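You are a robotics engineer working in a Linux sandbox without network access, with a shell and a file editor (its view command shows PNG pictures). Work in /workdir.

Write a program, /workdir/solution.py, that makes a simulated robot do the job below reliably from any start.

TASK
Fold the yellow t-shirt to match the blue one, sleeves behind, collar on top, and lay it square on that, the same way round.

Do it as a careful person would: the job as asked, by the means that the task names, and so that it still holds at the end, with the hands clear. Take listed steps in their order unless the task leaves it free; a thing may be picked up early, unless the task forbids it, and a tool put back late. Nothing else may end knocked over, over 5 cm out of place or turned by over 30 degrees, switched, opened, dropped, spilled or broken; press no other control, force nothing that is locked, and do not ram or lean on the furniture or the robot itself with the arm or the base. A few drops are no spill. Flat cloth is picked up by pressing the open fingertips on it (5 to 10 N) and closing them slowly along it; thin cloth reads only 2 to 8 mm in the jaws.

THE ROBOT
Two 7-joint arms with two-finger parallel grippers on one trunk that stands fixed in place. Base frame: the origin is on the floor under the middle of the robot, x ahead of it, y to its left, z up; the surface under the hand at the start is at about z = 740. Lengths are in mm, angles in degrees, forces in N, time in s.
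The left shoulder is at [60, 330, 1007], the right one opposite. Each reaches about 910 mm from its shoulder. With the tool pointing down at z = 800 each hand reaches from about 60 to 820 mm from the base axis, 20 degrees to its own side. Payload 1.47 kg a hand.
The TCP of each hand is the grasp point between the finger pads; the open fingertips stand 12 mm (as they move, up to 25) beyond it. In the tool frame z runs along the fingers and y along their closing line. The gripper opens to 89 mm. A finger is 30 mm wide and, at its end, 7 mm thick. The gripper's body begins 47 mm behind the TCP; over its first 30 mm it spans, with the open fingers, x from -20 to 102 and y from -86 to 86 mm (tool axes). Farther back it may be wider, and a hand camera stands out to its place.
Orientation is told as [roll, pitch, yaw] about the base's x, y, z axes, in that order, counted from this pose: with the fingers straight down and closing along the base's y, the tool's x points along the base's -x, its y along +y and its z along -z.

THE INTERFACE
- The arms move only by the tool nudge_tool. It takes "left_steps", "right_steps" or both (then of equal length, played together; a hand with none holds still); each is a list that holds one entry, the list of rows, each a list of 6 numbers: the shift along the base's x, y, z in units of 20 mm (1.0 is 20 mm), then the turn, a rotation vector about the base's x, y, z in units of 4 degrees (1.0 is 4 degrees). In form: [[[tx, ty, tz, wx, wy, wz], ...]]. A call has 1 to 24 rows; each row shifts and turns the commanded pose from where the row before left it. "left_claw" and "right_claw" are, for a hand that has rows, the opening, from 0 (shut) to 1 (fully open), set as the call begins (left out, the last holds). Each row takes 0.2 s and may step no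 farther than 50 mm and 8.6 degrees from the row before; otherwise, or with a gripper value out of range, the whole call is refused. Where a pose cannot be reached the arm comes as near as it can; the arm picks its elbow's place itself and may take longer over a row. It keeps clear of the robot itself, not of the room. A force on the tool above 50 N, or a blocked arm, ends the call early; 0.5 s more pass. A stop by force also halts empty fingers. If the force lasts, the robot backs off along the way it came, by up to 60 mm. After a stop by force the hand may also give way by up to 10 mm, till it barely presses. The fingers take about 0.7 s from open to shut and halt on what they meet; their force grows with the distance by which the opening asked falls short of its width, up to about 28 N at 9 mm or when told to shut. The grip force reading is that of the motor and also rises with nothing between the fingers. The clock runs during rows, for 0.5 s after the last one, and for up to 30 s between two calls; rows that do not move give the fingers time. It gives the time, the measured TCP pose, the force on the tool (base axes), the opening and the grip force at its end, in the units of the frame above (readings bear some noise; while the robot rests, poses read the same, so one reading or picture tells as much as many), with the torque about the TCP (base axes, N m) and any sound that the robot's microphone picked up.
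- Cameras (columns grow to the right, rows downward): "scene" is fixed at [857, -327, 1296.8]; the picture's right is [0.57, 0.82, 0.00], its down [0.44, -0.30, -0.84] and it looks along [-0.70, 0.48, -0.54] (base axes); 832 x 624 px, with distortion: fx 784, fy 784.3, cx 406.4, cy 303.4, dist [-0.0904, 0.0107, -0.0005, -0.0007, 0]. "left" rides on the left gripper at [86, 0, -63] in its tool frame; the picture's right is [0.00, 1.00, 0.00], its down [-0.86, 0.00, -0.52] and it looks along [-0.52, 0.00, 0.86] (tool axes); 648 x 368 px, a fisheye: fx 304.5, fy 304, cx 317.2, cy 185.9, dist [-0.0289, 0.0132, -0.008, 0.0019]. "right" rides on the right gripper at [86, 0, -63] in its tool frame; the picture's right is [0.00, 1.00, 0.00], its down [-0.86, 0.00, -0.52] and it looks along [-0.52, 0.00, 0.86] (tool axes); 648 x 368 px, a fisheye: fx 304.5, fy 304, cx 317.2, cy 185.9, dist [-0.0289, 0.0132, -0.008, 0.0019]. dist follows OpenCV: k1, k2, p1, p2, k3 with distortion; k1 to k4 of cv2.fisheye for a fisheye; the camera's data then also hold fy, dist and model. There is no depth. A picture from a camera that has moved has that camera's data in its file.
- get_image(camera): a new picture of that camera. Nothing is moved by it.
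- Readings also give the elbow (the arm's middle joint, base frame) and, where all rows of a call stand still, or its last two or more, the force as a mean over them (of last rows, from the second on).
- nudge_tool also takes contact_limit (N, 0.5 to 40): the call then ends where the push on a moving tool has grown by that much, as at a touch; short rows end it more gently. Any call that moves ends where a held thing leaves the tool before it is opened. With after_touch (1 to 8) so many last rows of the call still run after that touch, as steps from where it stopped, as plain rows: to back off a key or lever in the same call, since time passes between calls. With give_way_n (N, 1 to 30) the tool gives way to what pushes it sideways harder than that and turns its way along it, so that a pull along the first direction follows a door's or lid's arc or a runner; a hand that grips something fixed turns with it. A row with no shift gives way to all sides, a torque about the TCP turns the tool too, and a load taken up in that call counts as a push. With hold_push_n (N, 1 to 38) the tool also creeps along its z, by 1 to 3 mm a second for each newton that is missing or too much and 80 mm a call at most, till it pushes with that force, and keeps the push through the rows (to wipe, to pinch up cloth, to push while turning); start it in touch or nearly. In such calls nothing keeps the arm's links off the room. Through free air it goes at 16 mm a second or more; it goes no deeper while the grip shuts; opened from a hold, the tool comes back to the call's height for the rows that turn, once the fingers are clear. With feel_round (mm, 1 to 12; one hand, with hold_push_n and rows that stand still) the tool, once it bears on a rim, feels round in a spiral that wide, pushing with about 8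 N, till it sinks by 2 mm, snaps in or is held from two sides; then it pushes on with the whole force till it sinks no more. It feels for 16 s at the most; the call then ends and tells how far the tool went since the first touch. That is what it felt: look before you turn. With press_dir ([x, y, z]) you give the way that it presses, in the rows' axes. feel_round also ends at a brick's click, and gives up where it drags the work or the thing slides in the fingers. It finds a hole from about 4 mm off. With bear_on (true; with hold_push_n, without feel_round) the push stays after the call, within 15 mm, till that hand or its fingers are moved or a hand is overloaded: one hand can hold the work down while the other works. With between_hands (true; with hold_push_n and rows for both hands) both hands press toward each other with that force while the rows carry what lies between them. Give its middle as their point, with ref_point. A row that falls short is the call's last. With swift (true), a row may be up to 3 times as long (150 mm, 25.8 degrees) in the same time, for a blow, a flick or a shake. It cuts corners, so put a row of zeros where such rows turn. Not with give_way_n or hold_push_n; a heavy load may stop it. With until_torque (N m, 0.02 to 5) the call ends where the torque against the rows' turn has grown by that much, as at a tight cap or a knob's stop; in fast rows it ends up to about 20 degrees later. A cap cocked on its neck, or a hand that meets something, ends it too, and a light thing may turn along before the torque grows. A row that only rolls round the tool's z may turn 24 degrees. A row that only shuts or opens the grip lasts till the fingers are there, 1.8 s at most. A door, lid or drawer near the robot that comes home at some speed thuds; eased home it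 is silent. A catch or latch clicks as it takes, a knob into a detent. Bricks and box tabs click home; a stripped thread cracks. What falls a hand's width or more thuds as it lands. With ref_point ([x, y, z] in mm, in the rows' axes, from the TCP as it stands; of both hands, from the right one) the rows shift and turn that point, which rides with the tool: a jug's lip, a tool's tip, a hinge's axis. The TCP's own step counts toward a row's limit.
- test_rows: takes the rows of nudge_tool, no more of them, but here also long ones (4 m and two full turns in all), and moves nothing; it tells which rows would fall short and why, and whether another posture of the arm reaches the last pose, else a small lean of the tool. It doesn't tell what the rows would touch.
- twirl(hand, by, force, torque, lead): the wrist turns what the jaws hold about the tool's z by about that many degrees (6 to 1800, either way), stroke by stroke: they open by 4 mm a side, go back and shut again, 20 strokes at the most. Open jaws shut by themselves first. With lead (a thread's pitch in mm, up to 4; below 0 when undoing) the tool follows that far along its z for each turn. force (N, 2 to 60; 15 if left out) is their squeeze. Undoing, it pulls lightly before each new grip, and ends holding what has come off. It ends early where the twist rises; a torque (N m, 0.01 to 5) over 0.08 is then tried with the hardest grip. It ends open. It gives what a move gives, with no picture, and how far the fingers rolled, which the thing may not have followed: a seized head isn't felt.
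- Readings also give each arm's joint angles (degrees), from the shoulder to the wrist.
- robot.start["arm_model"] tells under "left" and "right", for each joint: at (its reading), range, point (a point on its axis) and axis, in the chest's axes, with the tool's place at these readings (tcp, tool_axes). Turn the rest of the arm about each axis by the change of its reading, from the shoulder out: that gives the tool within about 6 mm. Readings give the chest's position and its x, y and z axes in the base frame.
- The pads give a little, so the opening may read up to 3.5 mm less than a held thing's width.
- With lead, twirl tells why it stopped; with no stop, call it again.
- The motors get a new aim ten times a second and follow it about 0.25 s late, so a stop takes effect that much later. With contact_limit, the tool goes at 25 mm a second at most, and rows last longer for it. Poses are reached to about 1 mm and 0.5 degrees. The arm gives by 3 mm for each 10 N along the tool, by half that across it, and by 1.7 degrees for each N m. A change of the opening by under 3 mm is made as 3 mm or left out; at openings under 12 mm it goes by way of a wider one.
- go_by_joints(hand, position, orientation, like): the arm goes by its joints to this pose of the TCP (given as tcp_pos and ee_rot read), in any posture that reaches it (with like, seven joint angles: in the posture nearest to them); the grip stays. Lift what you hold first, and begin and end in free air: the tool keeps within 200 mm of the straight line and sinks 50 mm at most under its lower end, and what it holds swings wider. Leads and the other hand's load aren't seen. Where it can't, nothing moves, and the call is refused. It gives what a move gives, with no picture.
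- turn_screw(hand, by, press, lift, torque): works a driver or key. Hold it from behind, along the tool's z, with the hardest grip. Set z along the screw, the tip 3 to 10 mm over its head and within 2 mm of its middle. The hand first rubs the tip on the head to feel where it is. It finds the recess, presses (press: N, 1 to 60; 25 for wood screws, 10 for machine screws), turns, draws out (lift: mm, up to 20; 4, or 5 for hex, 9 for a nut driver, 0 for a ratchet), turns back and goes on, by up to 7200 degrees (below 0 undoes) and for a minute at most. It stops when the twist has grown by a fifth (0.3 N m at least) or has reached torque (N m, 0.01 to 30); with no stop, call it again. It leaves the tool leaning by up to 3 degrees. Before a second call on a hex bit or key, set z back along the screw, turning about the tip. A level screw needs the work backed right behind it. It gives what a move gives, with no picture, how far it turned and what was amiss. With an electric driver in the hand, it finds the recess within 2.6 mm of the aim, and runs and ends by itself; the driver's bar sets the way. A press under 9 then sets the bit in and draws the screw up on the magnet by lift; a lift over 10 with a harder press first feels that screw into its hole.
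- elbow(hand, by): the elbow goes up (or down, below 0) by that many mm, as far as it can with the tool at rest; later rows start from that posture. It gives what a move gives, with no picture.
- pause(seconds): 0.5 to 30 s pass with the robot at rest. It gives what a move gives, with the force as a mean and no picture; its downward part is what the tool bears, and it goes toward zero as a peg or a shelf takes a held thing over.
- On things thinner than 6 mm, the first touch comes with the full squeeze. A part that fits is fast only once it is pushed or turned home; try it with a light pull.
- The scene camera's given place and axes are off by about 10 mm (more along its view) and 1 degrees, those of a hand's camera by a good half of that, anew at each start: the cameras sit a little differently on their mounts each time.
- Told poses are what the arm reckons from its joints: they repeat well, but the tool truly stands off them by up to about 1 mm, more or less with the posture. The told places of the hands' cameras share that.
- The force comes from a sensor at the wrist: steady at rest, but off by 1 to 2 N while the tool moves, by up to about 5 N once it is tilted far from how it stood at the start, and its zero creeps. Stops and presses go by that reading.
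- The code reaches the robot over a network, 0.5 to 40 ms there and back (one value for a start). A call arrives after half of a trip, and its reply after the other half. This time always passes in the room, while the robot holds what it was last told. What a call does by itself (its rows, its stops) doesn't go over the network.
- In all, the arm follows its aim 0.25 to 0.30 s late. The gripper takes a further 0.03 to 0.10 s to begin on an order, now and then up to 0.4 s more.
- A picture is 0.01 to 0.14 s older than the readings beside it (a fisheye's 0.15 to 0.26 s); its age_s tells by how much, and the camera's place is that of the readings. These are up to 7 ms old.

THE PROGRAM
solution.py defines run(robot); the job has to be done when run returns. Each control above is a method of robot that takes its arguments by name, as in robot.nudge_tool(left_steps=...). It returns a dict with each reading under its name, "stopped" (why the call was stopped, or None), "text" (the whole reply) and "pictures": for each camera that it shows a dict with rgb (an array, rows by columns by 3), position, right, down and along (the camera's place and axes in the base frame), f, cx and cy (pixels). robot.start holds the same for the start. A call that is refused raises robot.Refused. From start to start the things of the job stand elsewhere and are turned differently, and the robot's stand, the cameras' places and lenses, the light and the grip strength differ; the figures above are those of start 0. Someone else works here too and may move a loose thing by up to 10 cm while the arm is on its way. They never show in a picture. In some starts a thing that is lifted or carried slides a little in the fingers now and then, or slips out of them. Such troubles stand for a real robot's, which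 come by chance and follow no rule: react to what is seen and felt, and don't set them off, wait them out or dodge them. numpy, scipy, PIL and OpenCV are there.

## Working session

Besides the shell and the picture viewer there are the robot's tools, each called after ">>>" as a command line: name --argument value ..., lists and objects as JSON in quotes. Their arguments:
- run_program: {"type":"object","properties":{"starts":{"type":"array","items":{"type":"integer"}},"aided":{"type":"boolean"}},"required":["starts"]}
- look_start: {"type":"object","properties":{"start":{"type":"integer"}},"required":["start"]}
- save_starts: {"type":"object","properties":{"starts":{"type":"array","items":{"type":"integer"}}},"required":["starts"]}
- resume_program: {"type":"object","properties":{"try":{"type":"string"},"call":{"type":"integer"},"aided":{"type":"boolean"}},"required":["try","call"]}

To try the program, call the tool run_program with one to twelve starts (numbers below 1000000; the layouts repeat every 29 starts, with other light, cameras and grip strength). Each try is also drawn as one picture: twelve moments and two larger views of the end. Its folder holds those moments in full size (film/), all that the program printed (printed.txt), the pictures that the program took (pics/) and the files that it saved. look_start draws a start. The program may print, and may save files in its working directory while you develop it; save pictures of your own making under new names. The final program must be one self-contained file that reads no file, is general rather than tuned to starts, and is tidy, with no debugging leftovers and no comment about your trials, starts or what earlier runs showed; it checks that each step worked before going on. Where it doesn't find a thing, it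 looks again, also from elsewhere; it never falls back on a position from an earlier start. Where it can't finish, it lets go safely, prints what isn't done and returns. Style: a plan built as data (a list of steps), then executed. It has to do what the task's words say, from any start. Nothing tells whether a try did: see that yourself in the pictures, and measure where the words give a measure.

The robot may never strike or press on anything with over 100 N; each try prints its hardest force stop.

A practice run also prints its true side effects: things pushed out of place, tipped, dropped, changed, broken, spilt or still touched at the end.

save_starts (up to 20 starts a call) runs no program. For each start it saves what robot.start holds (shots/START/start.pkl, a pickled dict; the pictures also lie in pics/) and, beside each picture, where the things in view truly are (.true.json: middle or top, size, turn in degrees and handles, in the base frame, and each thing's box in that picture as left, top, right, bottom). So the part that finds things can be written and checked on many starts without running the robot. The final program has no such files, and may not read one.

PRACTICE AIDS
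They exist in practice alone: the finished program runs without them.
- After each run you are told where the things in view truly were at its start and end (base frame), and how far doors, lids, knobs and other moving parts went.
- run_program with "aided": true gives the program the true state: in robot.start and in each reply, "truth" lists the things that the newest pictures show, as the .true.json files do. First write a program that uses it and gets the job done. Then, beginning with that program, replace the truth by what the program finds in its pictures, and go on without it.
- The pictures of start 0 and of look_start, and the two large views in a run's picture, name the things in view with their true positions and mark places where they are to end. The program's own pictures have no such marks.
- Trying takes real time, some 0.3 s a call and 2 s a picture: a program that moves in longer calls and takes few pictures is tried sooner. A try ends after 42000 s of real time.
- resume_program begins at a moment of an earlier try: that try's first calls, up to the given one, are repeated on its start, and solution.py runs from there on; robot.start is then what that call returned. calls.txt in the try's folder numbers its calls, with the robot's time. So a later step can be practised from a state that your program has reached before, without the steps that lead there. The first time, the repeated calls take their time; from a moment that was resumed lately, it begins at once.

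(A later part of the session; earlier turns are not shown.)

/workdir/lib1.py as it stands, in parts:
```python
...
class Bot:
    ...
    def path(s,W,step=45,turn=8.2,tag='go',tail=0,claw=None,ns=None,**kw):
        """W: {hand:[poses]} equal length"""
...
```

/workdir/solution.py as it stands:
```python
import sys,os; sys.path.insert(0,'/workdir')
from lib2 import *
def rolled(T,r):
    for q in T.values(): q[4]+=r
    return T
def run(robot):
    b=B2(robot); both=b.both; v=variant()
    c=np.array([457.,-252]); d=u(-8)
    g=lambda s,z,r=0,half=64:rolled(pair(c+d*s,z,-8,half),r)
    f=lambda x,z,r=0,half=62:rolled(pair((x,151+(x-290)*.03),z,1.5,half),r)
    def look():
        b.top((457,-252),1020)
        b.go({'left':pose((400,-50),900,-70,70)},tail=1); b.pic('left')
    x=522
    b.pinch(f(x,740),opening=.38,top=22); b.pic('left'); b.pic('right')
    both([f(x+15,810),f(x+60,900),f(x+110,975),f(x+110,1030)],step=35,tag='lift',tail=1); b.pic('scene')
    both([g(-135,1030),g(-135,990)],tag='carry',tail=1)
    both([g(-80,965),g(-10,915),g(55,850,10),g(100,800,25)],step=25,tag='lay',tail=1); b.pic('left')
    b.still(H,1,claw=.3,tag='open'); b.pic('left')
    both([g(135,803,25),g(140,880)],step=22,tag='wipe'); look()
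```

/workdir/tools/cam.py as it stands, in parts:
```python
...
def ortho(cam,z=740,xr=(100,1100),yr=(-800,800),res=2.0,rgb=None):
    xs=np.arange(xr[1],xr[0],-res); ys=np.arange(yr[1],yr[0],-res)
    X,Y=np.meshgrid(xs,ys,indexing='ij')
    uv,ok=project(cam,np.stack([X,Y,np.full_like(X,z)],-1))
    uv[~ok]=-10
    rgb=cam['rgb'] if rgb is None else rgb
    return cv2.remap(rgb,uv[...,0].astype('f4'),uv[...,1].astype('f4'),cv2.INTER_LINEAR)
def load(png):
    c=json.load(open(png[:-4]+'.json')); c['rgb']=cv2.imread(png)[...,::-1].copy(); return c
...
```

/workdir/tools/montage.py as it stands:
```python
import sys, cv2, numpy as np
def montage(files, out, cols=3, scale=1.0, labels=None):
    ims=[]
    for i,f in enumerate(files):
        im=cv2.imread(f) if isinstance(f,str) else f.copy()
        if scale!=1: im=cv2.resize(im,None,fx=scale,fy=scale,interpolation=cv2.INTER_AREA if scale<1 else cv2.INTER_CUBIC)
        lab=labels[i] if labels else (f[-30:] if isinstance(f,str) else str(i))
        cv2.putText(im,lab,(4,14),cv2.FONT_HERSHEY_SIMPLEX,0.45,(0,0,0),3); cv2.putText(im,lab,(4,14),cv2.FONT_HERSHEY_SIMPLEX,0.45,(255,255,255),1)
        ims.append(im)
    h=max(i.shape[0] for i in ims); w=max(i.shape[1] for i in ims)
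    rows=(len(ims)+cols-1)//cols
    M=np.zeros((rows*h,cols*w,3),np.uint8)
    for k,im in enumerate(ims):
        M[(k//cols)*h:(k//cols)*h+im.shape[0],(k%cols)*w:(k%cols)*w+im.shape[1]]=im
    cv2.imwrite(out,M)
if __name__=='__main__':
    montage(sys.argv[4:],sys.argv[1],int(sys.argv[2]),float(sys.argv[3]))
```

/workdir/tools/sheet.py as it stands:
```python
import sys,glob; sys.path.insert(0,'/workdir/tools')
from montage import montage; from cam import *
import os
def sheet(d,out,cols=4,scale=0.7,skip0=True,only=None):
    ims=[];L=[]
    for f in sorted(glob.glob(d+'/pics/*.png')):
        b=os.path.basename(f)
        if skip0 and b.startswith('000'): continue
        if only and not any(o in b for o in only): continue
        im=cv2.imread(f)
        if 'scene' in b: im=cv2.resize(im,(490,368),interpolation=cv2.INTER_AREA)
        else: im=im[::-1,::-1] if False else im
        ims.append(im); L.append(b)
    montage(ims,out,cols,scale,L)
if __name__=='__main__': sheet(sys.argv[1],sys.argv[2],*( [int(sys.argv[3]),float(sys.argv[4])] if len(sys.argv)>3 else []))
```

View /workdir/view/s.jpg

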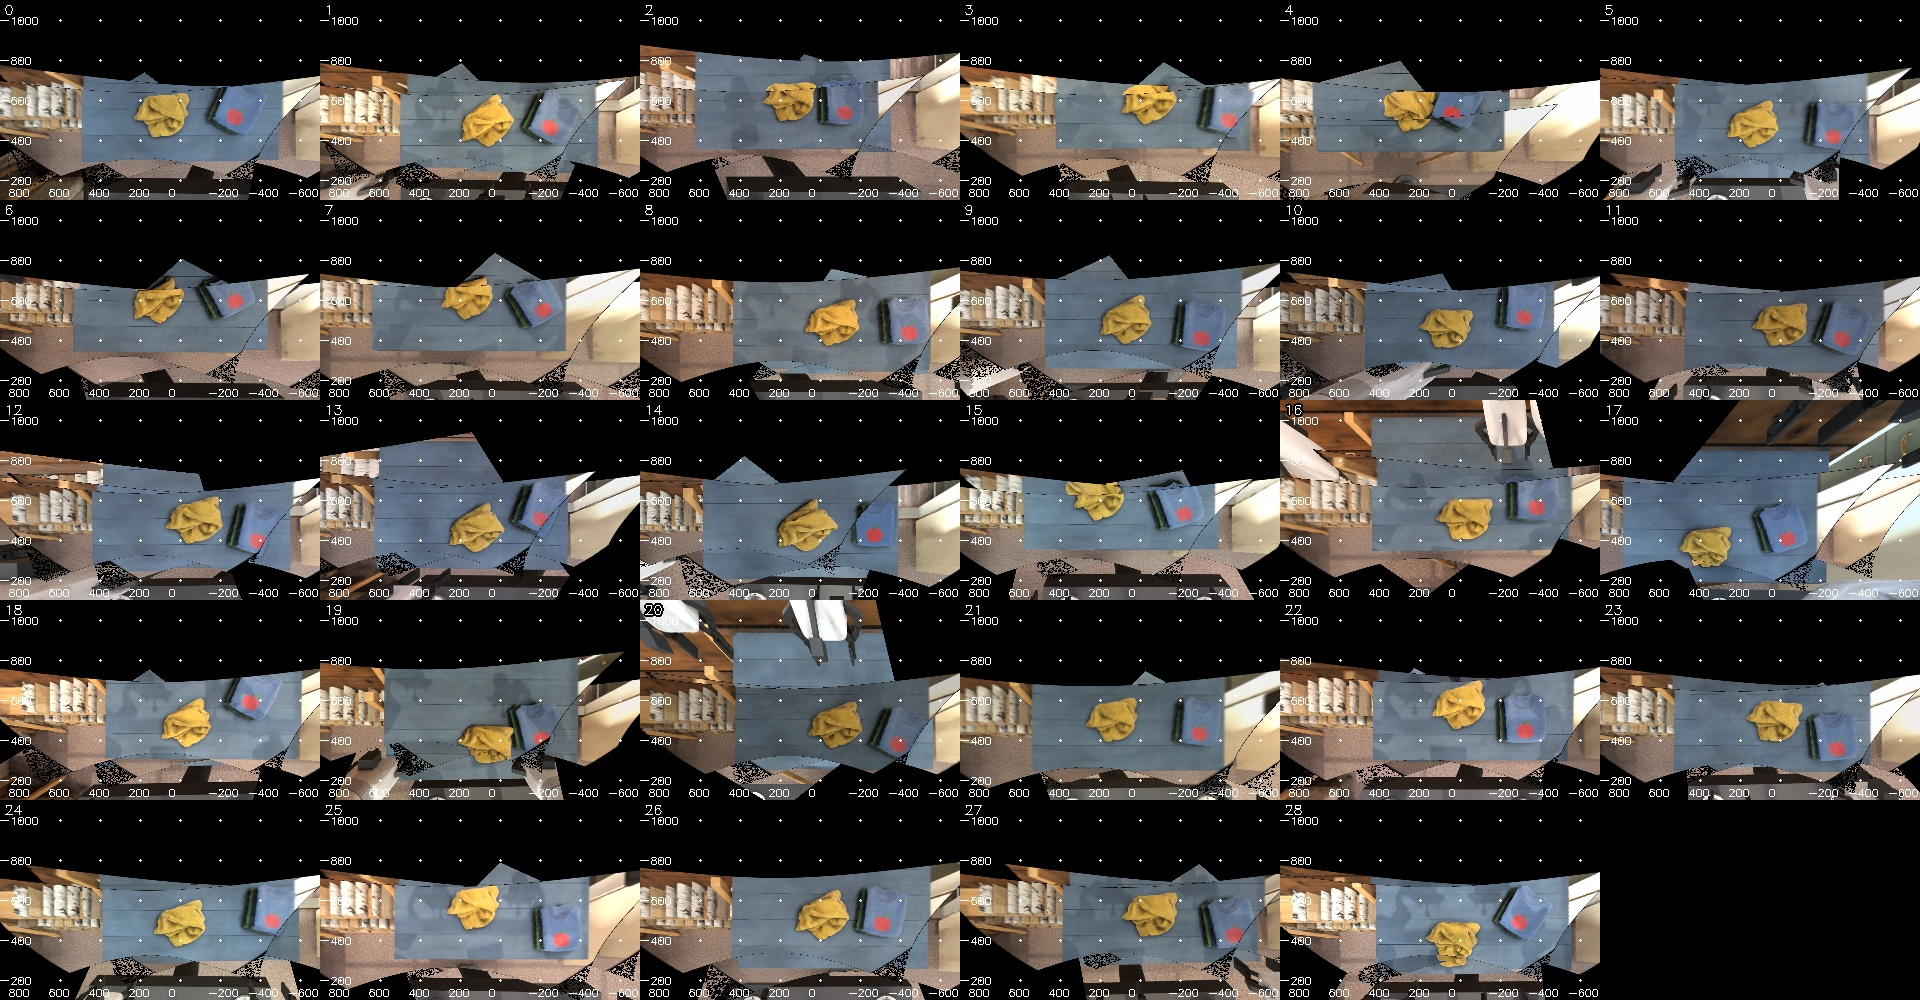

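```bash
cd /workdir && cat tools/osheet.py; cat runs/006_start9/solution.py; python3 tools/osheet.py view/s.jpg runs/006_start0 runs/006_start1 runs/006_start9 runs/006_start11 runs/006_start22 runs/006_start26; python3 -c "
import cv2; print(cv2.imread('/workdir/view/s.jpg').shape)"
```

```text
import sys,glob,os,re; sys.path.insert(0,'/workdir/tools')
from montage import montage; from cam import *
def surveys(d):
    L=open(d+'/log.txt').read().split('\n'); out=[]
    for i,l in enumerate(L):
        if '] survey' in l:
            p=[x.split()[-1] for x in L[i+1:i+5] if ' pic ' in x]
            t=[eval(x.strip()[2:]) for x in L[i+1:i+5] if x.strip().startswith('T ')]
            out.append((p,t[0] if t else None))
    return out
if __name__=='__main__':
    ims=[];Ls=[]; xr=(220,860); yr=(-180,500); res=1.6
    for d in sys.argv[2:]:
        for p,t in surveys(d)[1:]:
            im=ortho(load(d+'/pics/'+p[1]),745,xr,yr,res)[...,::-1].copy()
            if t:
                for k,c in zip('HHSSN',t['own_corners']+[t['neck']]):
                    q=(int((yr[1]-c[1])/res),int((xr[1]-c[0])/res)); cv2.circle(im,q,3,(0,0,255),-1); cv2.putText(im,k,(q[0]+3,q[1]),0,0.5,(255,255,255),1)
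            ims.append(im); Ls.append(d.split('/')[-1]+' '+p[1])
    montage(ims,sys.argv[1],3 if len(ims)<=9 else 4,1,Ls)
import sys,os; sys.path.insert(0,'/workdir')
from lib1 import *
def park(b,h): return pose((420,480 if h=='left' else -330),1050,-40 if h=='left' else 40,20)
def hang_and_lay(b,h,look=True,end=None,L=600):
    o=OTHER[h]; q=b.q(h)
    sg=1 if h=='left' else -1
    top=reachable(h,pose((600,130),1380,az(h,(600,130)),60))
    eye=pose((480,130-sg*430),1130,az(o,(560,130))*0+sg*80,100)
    mid=reachable(h,b.up(q,200))
    b.path({h:[mid,top],o:[b.q(o)*0.5+eye*0.5,eye]},tag='hang',tail=3)
    b.pic(o); b.pic('scene')
    low=min(c[2] for c in b.tr['own_corners']); L=top[2]-low
    b.say('hang length',L)
    s=np.array([720,330.]) if h=='right' else np.array([700,-20.]); e=np.array([350,-20.]) if h=='right' else np.array([350,400.])
    if h=='right': s=np.array([600,300.])
    d=(e-s)/np.linalg.norm(e-s)
    e=s+d*min(np.linalg.norm(e-s),L)
    b.path({h:[reachable(h,pose(s,TZ+L,az(h,s),30)),reachable(h,pose(e,TZ+40,az(h,e),15))],o:[park(b,o)]*2},tag='lay')
    b.release([h])
def two(b,A,B,W=None,fling=False,inset=18):
    A,B=np.array(A[:2]),np.array(B[:2]); c=np.array(b.tr['centre'][:2])
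    A=A+(c-A)/np.linalg.norm(c-A)*inset; B=B+(c-B)/np.linalg.norm(c-B)*inset
    if A[1]<B[1]: A,B=B,A
    if np.linalg.norm(A-B)<110: return one(b,'left',A,1)
    e=ang(B-A); d=np.linalg.norm(B-A); ln=35 if d<260 else 10
    b.pinch({'left':pinch_pose('left',A,e,lean=ln),'right':pinch_pose('right',B,e,lean=ln)},above=60)
    m=np.array([560,150.])
    def both(m,z,d,l=40): return {'left':reachable('left',pose(m+[0,d/2],z,-90,l)),'right':reachable('right',pose(m-[0,d/2],z,90,l))}
    T=both(m,1250,d,55)
    b.path({h:[reachable(h,b.up(b.q(h),150)),T[h]] for h in H},tag='lift')
    b.pic('scene')
    b.go(both(m,1250,d+400,55),step=10,contact_limit=3,tag='stretch')
    d=np.linalg.norm(b.q('left')[:3]-b.q('right')[:3])-5; b.say('span',d)
    b.pic('scene'); b.pic('left')
    if fling:
        P=[both(np.array([380,150]),1200,d),both(np.array([680,150]),1150,d),both(np.array([600,150]),950,d),both(np.array([380,150]),800,d)]
        b.go(P[0]); b.path({h:[p[h] for p in P[1:]] for h in H},swift=True,step=145,turn=25,tag='fling')
        b.go(both(np.array([330,150]),TZ+25,d,20))
    else:
        P=[both(np.array([730,150]),1200,d),both(np.array([330,150]),TZ+25,d,20)]
        b.path({h:[p[h] for p in P] for h in H},tag='lay')
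    b.release(H)
def one(b,h,P,inset=18,above=45):
    P=np.array(P[:2]); c=np.array(b.tr['centre'][:2])
    if inset: P=P+(c-P)/np.linalg.norm(c-P)*inset
    b.go({OTHER[h]:park(b,OTHER[h])},swift=True)
    b.pinch({h:pinch_pose(h,P,ang(c-P)+90 if inset else 0)},above=above)
    hang_and_lay(b,h)
def run(robot):
    b=Bot(robot); st=int(os.getcwd().split('start')[-1]); v=[0,1,9,11,22,26].index(st)
    b.survey()
    oc=lambda: b.tr['own_corners']
    if v==0:
        one(b,'right',oc()[3]); b.survey(); one(b,'left',oc()[0] if oc()[0][1]>oc()[1][1] else oc()[1]); b.survey(); two(b,oc()[0],oc()[1]); b.survey()
    if v==1:
        one(b,'left',b.tr['centre'],0,80); b.survey(); b.pause(2); b.pause(2); one(b,'left',oc()[0]); b.survey(); two(b,oc()[0],oc()[1]); b.survey()
    if v==2:
        two(b,b.tr['neck'],oc()[3]); b.survey(); two(b,oc()[2],oc()[3]); b.survey(); two(b,oc()[0],oc()[1]); b.survey()
    if v==3:
        two(b,b.tr['neck'],oc()[3],fling=True); b.survey(); two(b,oc()[2],oc()[3],fling=True); b.survey(); two(b,oc()[0],oc()[1],fling=True); b.survey()
    if v==4:
        one(b,'left',b.tr['neck']); b.survey(); two(b,oc()[0],oc()[1]); b.survey(); two(b,oc()[0],oc()[1]); b.survey()
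    if v==5:
        one(b,'right',oc()[3]); b.survey(); two(b,oc()[2],oc()[3]); b.survey(); two(b,oc()[0],oc()[1]); b.survey()
(2000, 1700, 3)
```

View /workdir/view/s.jpg

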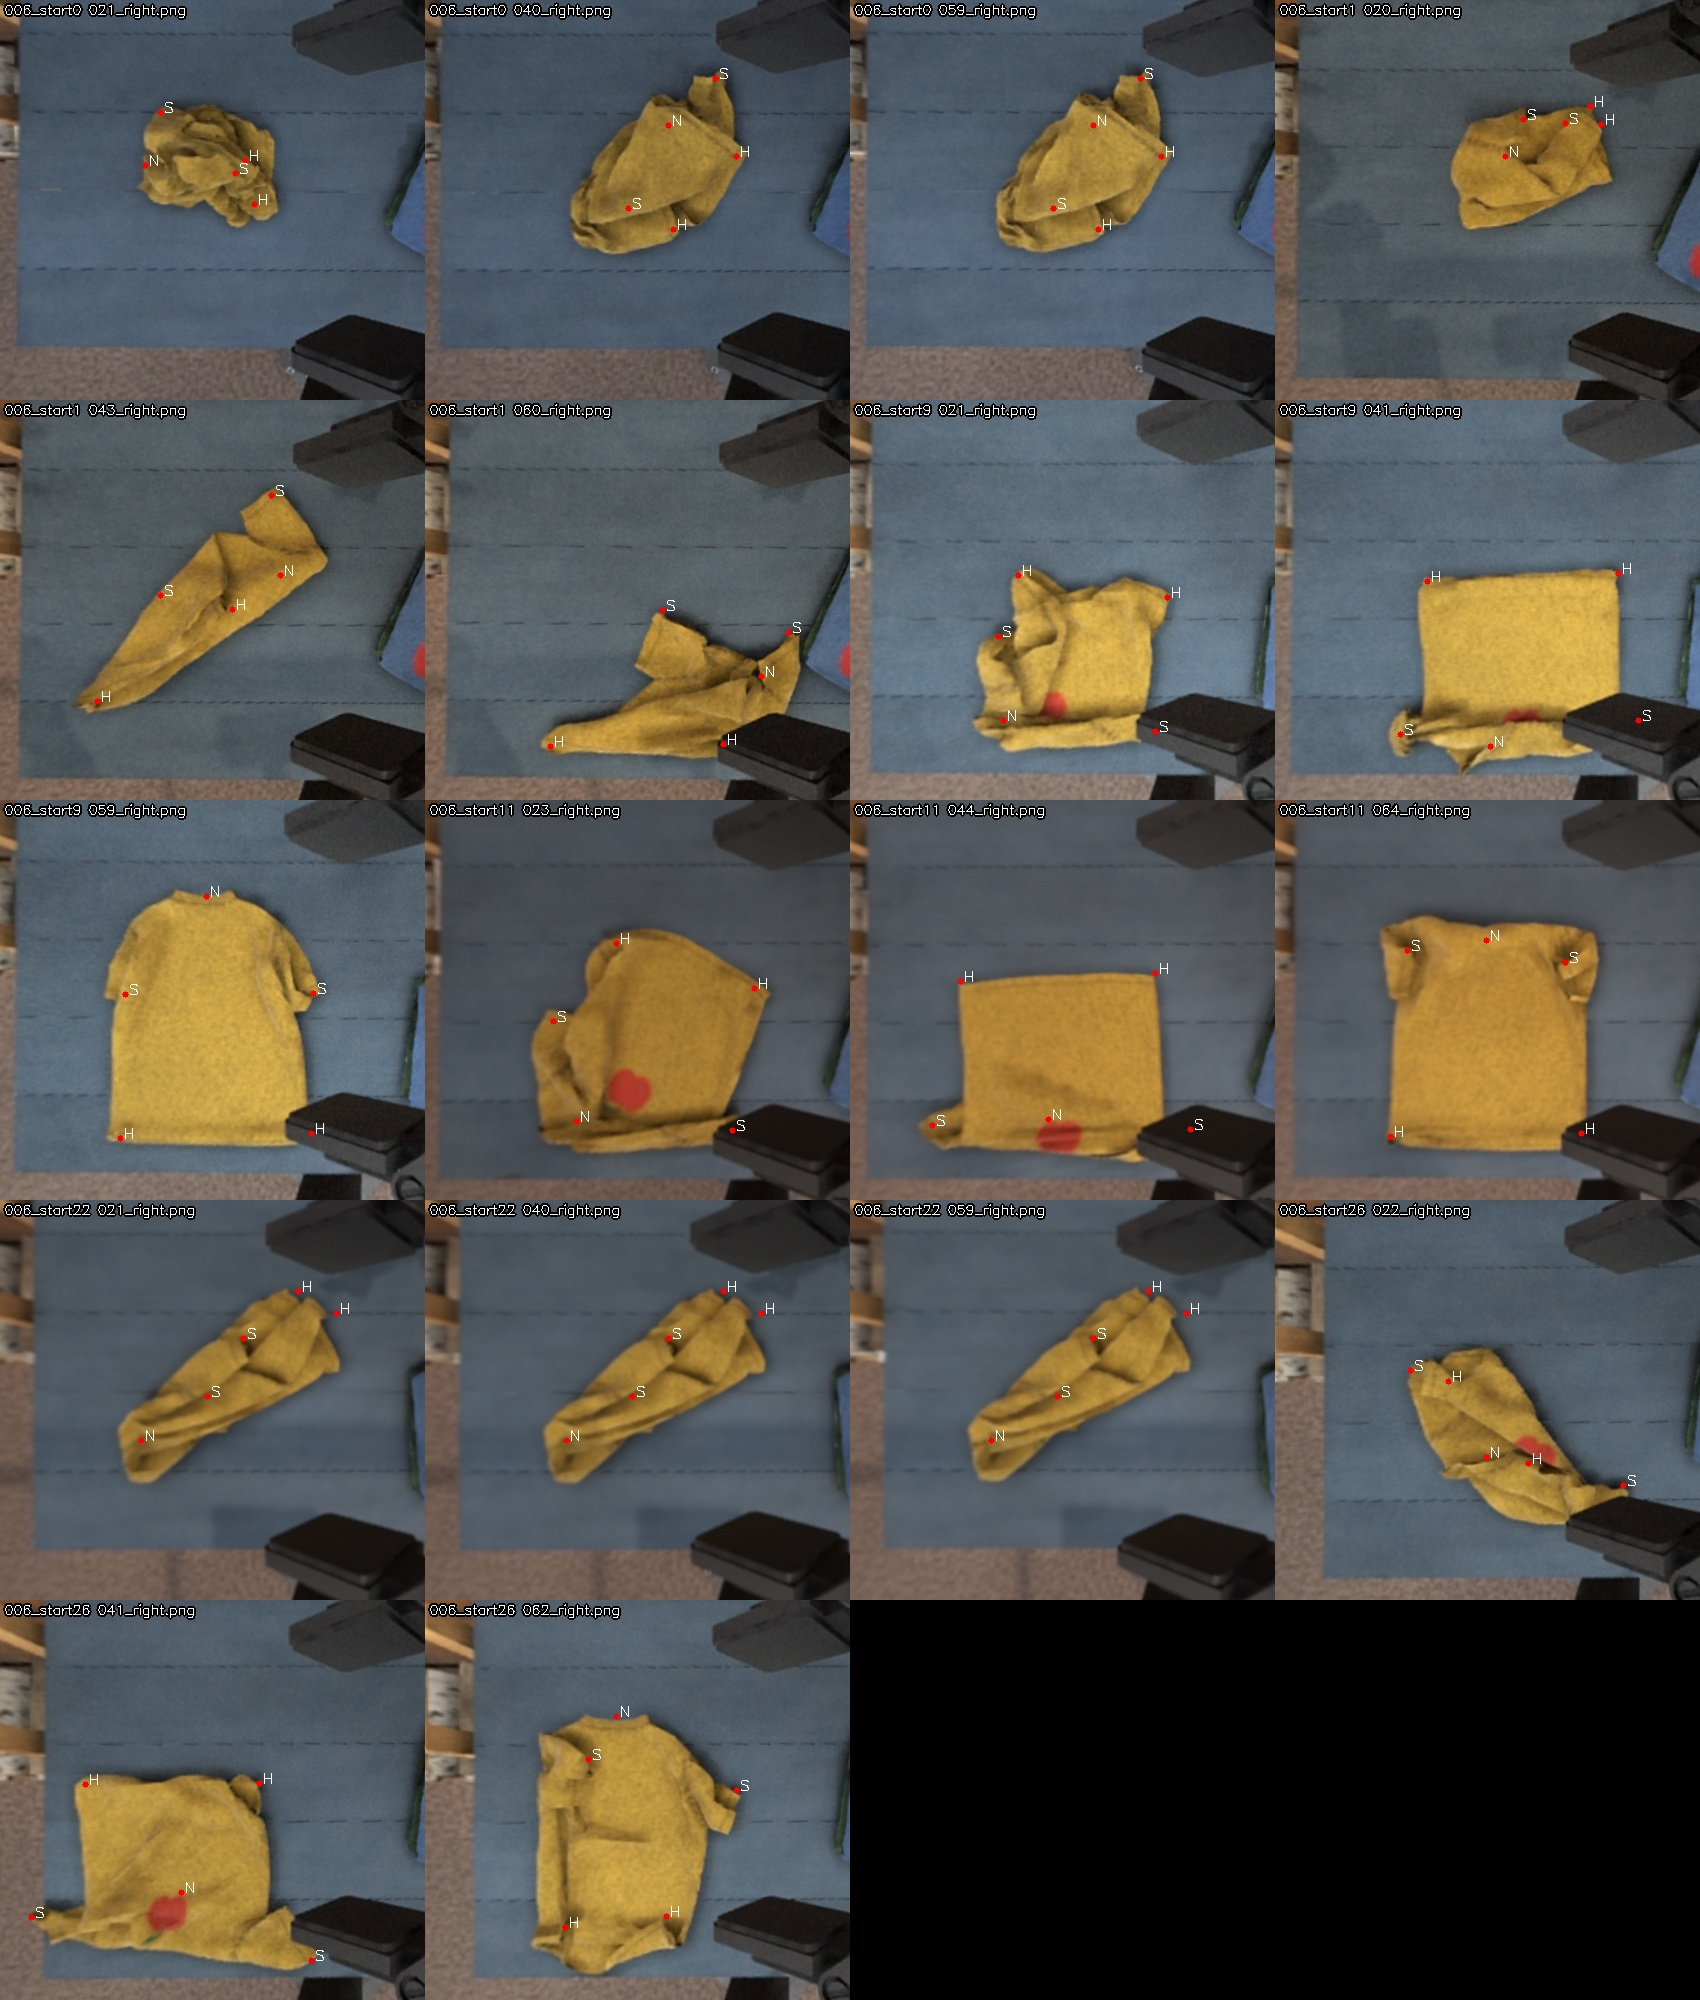

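```bash
cd /workdir
cat runs/007_start0/solution.py; cat exp/cal.py | head -20; python3 tools/sheet.py runs/007_start18 view/s.jpg 4 0.7; cat runs/007_start18/pics/$(ls runs/007_start18/pics | grep right.json | tail -1); python3 - <<'EOF'
import pickle
s=pickle.load(open('/workdir/shots/0/start.pkl','rb'))
print({k:(v if k!='rgb' else v.shape) for k,v in s['pictures']['left'].items()})
EOF
```

```text
import sys,os; sys.path.insert(0,'/workdir')
from lib1 import *
def run(robot):
    b=Bot(robot); st=int(os.getcwd().split('start')[-1])
    for h,y in(('left',330),('right',-230)):
        q=pose((560,y),1080,az(h,(560,y)),25); a=az(h,q)
        e=Rot.from_matrix(rot(q)@np.diag([-1.,1,-1])).as_euler('xyz',degrees=True)
        try:
            b.last=robot.go_by_joints(hand=h,position=tcp(q).tolist(),orientation=e.tolist(),like=[-a if h=='left' else a,15,0,90,0,90,0]); b.phi[h]=a; b.log('joints')
            b.say(b.last[h+'_joint angles'])
        except robot.Refused as x: b.say('refused',x)
    V=[((560,330,1080,0,25),(560,-230,1080,11,25)),
       ((540,300,1170,-90,50),(540,-200,1170,90,50)),
       ((430,260,1000,-45,55),(430,-200,1000,45,55)),
       ((620,250,1000,-125,35),(620,-200,1000,125,35)),
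       ((520,200,1120,60,30),(520,-200,1120,-50,30))]
    for l,r in V:
        b.go({h:pose(v[:2],*v[2:]) for h,v in zip(H,(l,r))},tag='view',tail=1); b.say(b.last['left_joint angles'],b.last['right_joint angles'])
        b.pic('left'); b.pic('right')
    if st==0:
        b.go({'left':pose((520,150),1050,0,0),'right':pose((500,-150),1060,90,120)},claw={'left':0.45}); b.pic('right')
        b.go({'left':pose((520,150),1050,-90,0)}); b.pic('right')
        b.go({'left':pose((520,200),1000,-90,40),'right':pose((520,-150),1000,90,40)})
        for rows in ([[0,-6,0,0,0,0],[0,-2,0,0,0,0],[0,-2,0,0,0,0]],[[5,0,0,0,0,0],[20,0,0,0,0,0],[0,0,5,0,0,0]],[[1,0,0,0,0,5]]):
            r=robot.test_rows(left_steps=[rows],right_steps=[[[0,-x[1],0,0,0,0] for x in rows]]); b.say(r)
import sys,glob,json,time; sys.path.insert(0,'/workdir/tools')
from cam import *
from scipy.spatial.transform import Rotation as Rot
from scipy.optimize import least_squares
def frame(c): return np.array([c['right'],c['down'],c['along']]).T
def feats(c,res=1.25,xr=(150,1050),yr=(-700,800)):
    im=ortho(c,745,xr,yr,res); g=cv2.cvtColor(im,cv2.COLOR_RGB2GRAY)
    pm=np.full(c['rgb'].shape[:2],255,'u1'); pm[235:]=0; pm[:3]=0; pm[:,:25]=0; pm[:,-25:]=0
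    m=ortho(c,745,xr,yr,res,rgb=pm); m=cv2.erode(m,np.ones((15,15),'u1'))
    k,d=cv2.SIFT_create(1500,contrastThreshold=0.012).detectAndCompute(g,m)
    p=np.array([x.pt for x in k]); P=np.c_[xr[1]-p[:,1]*res,yr[1]-p[:,0]*res,np.full(len(p),745.)]
    return P,d
def calibrate(cams,hands,verbose=True):
    F=[feats(c) for c in cams]; M=[]
    for i in range(len(cams)):
        for j in range(i):
            (P,d),(Q,e)=F[i],F[j]
            near=(np.linalg.norm(P[:,None,:2]-Q[None,:,:2],axis=2)<70).astype('u1')
            for m in cv2.BFMatcher().knnMatch(d,e,2,mask=near):
                if len(m)==2 and m[0].distance<0.7*m[1].distance: M.append((i,j,*P[m[0].queryIdx],*Q[m[0].trainIdx]))
{"position": [538.9, -223.3, 1237.1], "right": [-0.7634, -0.6459, -0.002], "down": [-0.6458, 0.7633, 0.0185], "along": [-0.0105, 0.0155, -0.9998], "f": 304.5, "cx": 317.2, "cy": 185.9, "fy": 304.0, "dist": [-0.0289, 0.0132, -0.008, 0.0019], "model": "fisheye", "age_s": 0.232}{'position': array([ 338.2,  187.4, 1087.8]), 'right': array([-0.0039,  1.    ,  0.0017]), 'down': array([0.8553, 0.0025, 0.5182]), 'along': array([ 0.5182,  0.0035, -0.8553]), 'f': 304.5, 'cx': 317.2, 'cy': 185.9, 'fy': 304.0, 'dist': array([-0.0289,  0.0132, -0.008 ,  0.0019]), 'model': 'fisheye', 'age_s': 0.213, 'rgb': (368, 648, 3)}
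```

View /workdir/view/s.jpg

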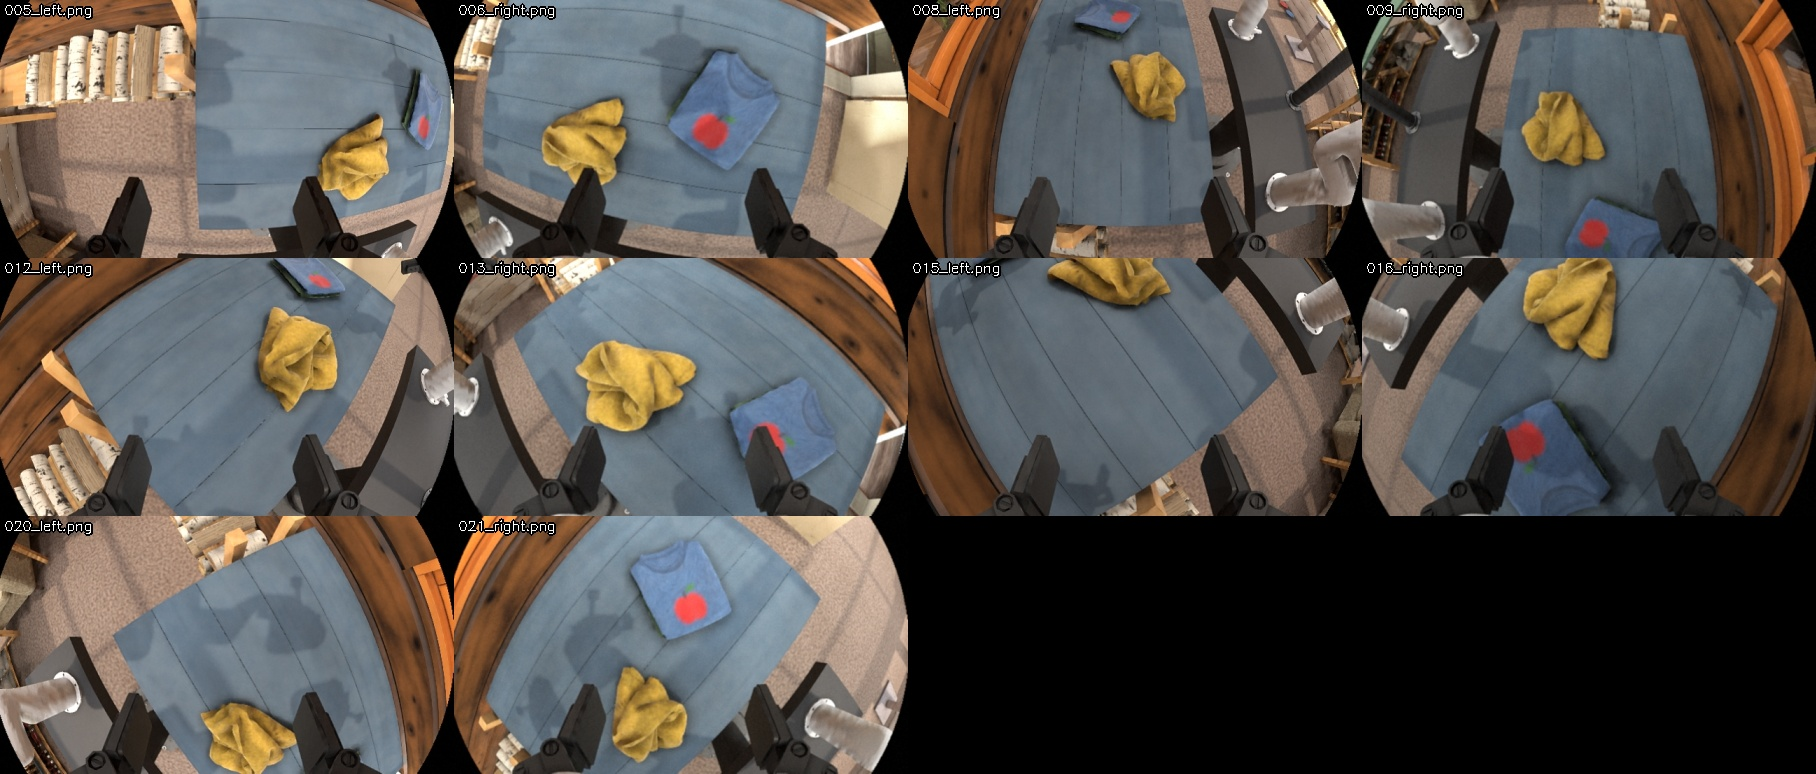

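```bash
cd /workdir && python3 - <<'EOF'
import sys,glob,json; sys.path.insert(0,'tools')
from cam import *; from montage import montage
ims=[];L=[]
for s in (0,1,4,8,12,14,19,20,24,28):
    b=[t for f in glob.glob(f'shots/{s}/pics/*.true.json') for t in json.load(open(f))['things'] if 'blue' in t['name']][0]
    c=load(f'shots/{s}/pics/000_right.png')
    if s in (0,4,8,24): c=load(glob.glob(f'runs/007_start{s}/pics/006_right.png')[0])
    x,y=b['centre'][:2]; xr=(x-170,x+170); yr=(y-170,y+170)
    o=ortho(c,778,xr,yr,1.1); l=np.log(cv2.GaussianBlur(o.astype('f4'),(0,0),1.2)+4)
    rg=l[...,0]-l[...,1]; gb=l[...,1]-l[...,2]; f=lambda a:cv2.applyColorMap(np.clip(128+(a-np.median(a[:,:40]))*500,0,255).astype('u1'),cv2.COLORMAP_JET)
    o=o[...,::-1].copy(); a=np.radians(b['yaw']+90); d=np.array([np.cos(a),np.sin(a)]); n=np.array([-d[1],d[0]])
    P=np.array([d*i*114.5+n*j*94.5 for i,j in((1,1),(1,-1),(-1,-1),(-1,1))]); cv2.polylines(o,[((170-P[:,::-1])/1.1).astype(int)],True,(255,255,255))
    ims+=[o,f(rg),f(gb)]; L+=[str(s),'rg','gb']
montage(ims,'view/s.jpg',6,1,L)
EOF
```

```text
(no output)
```

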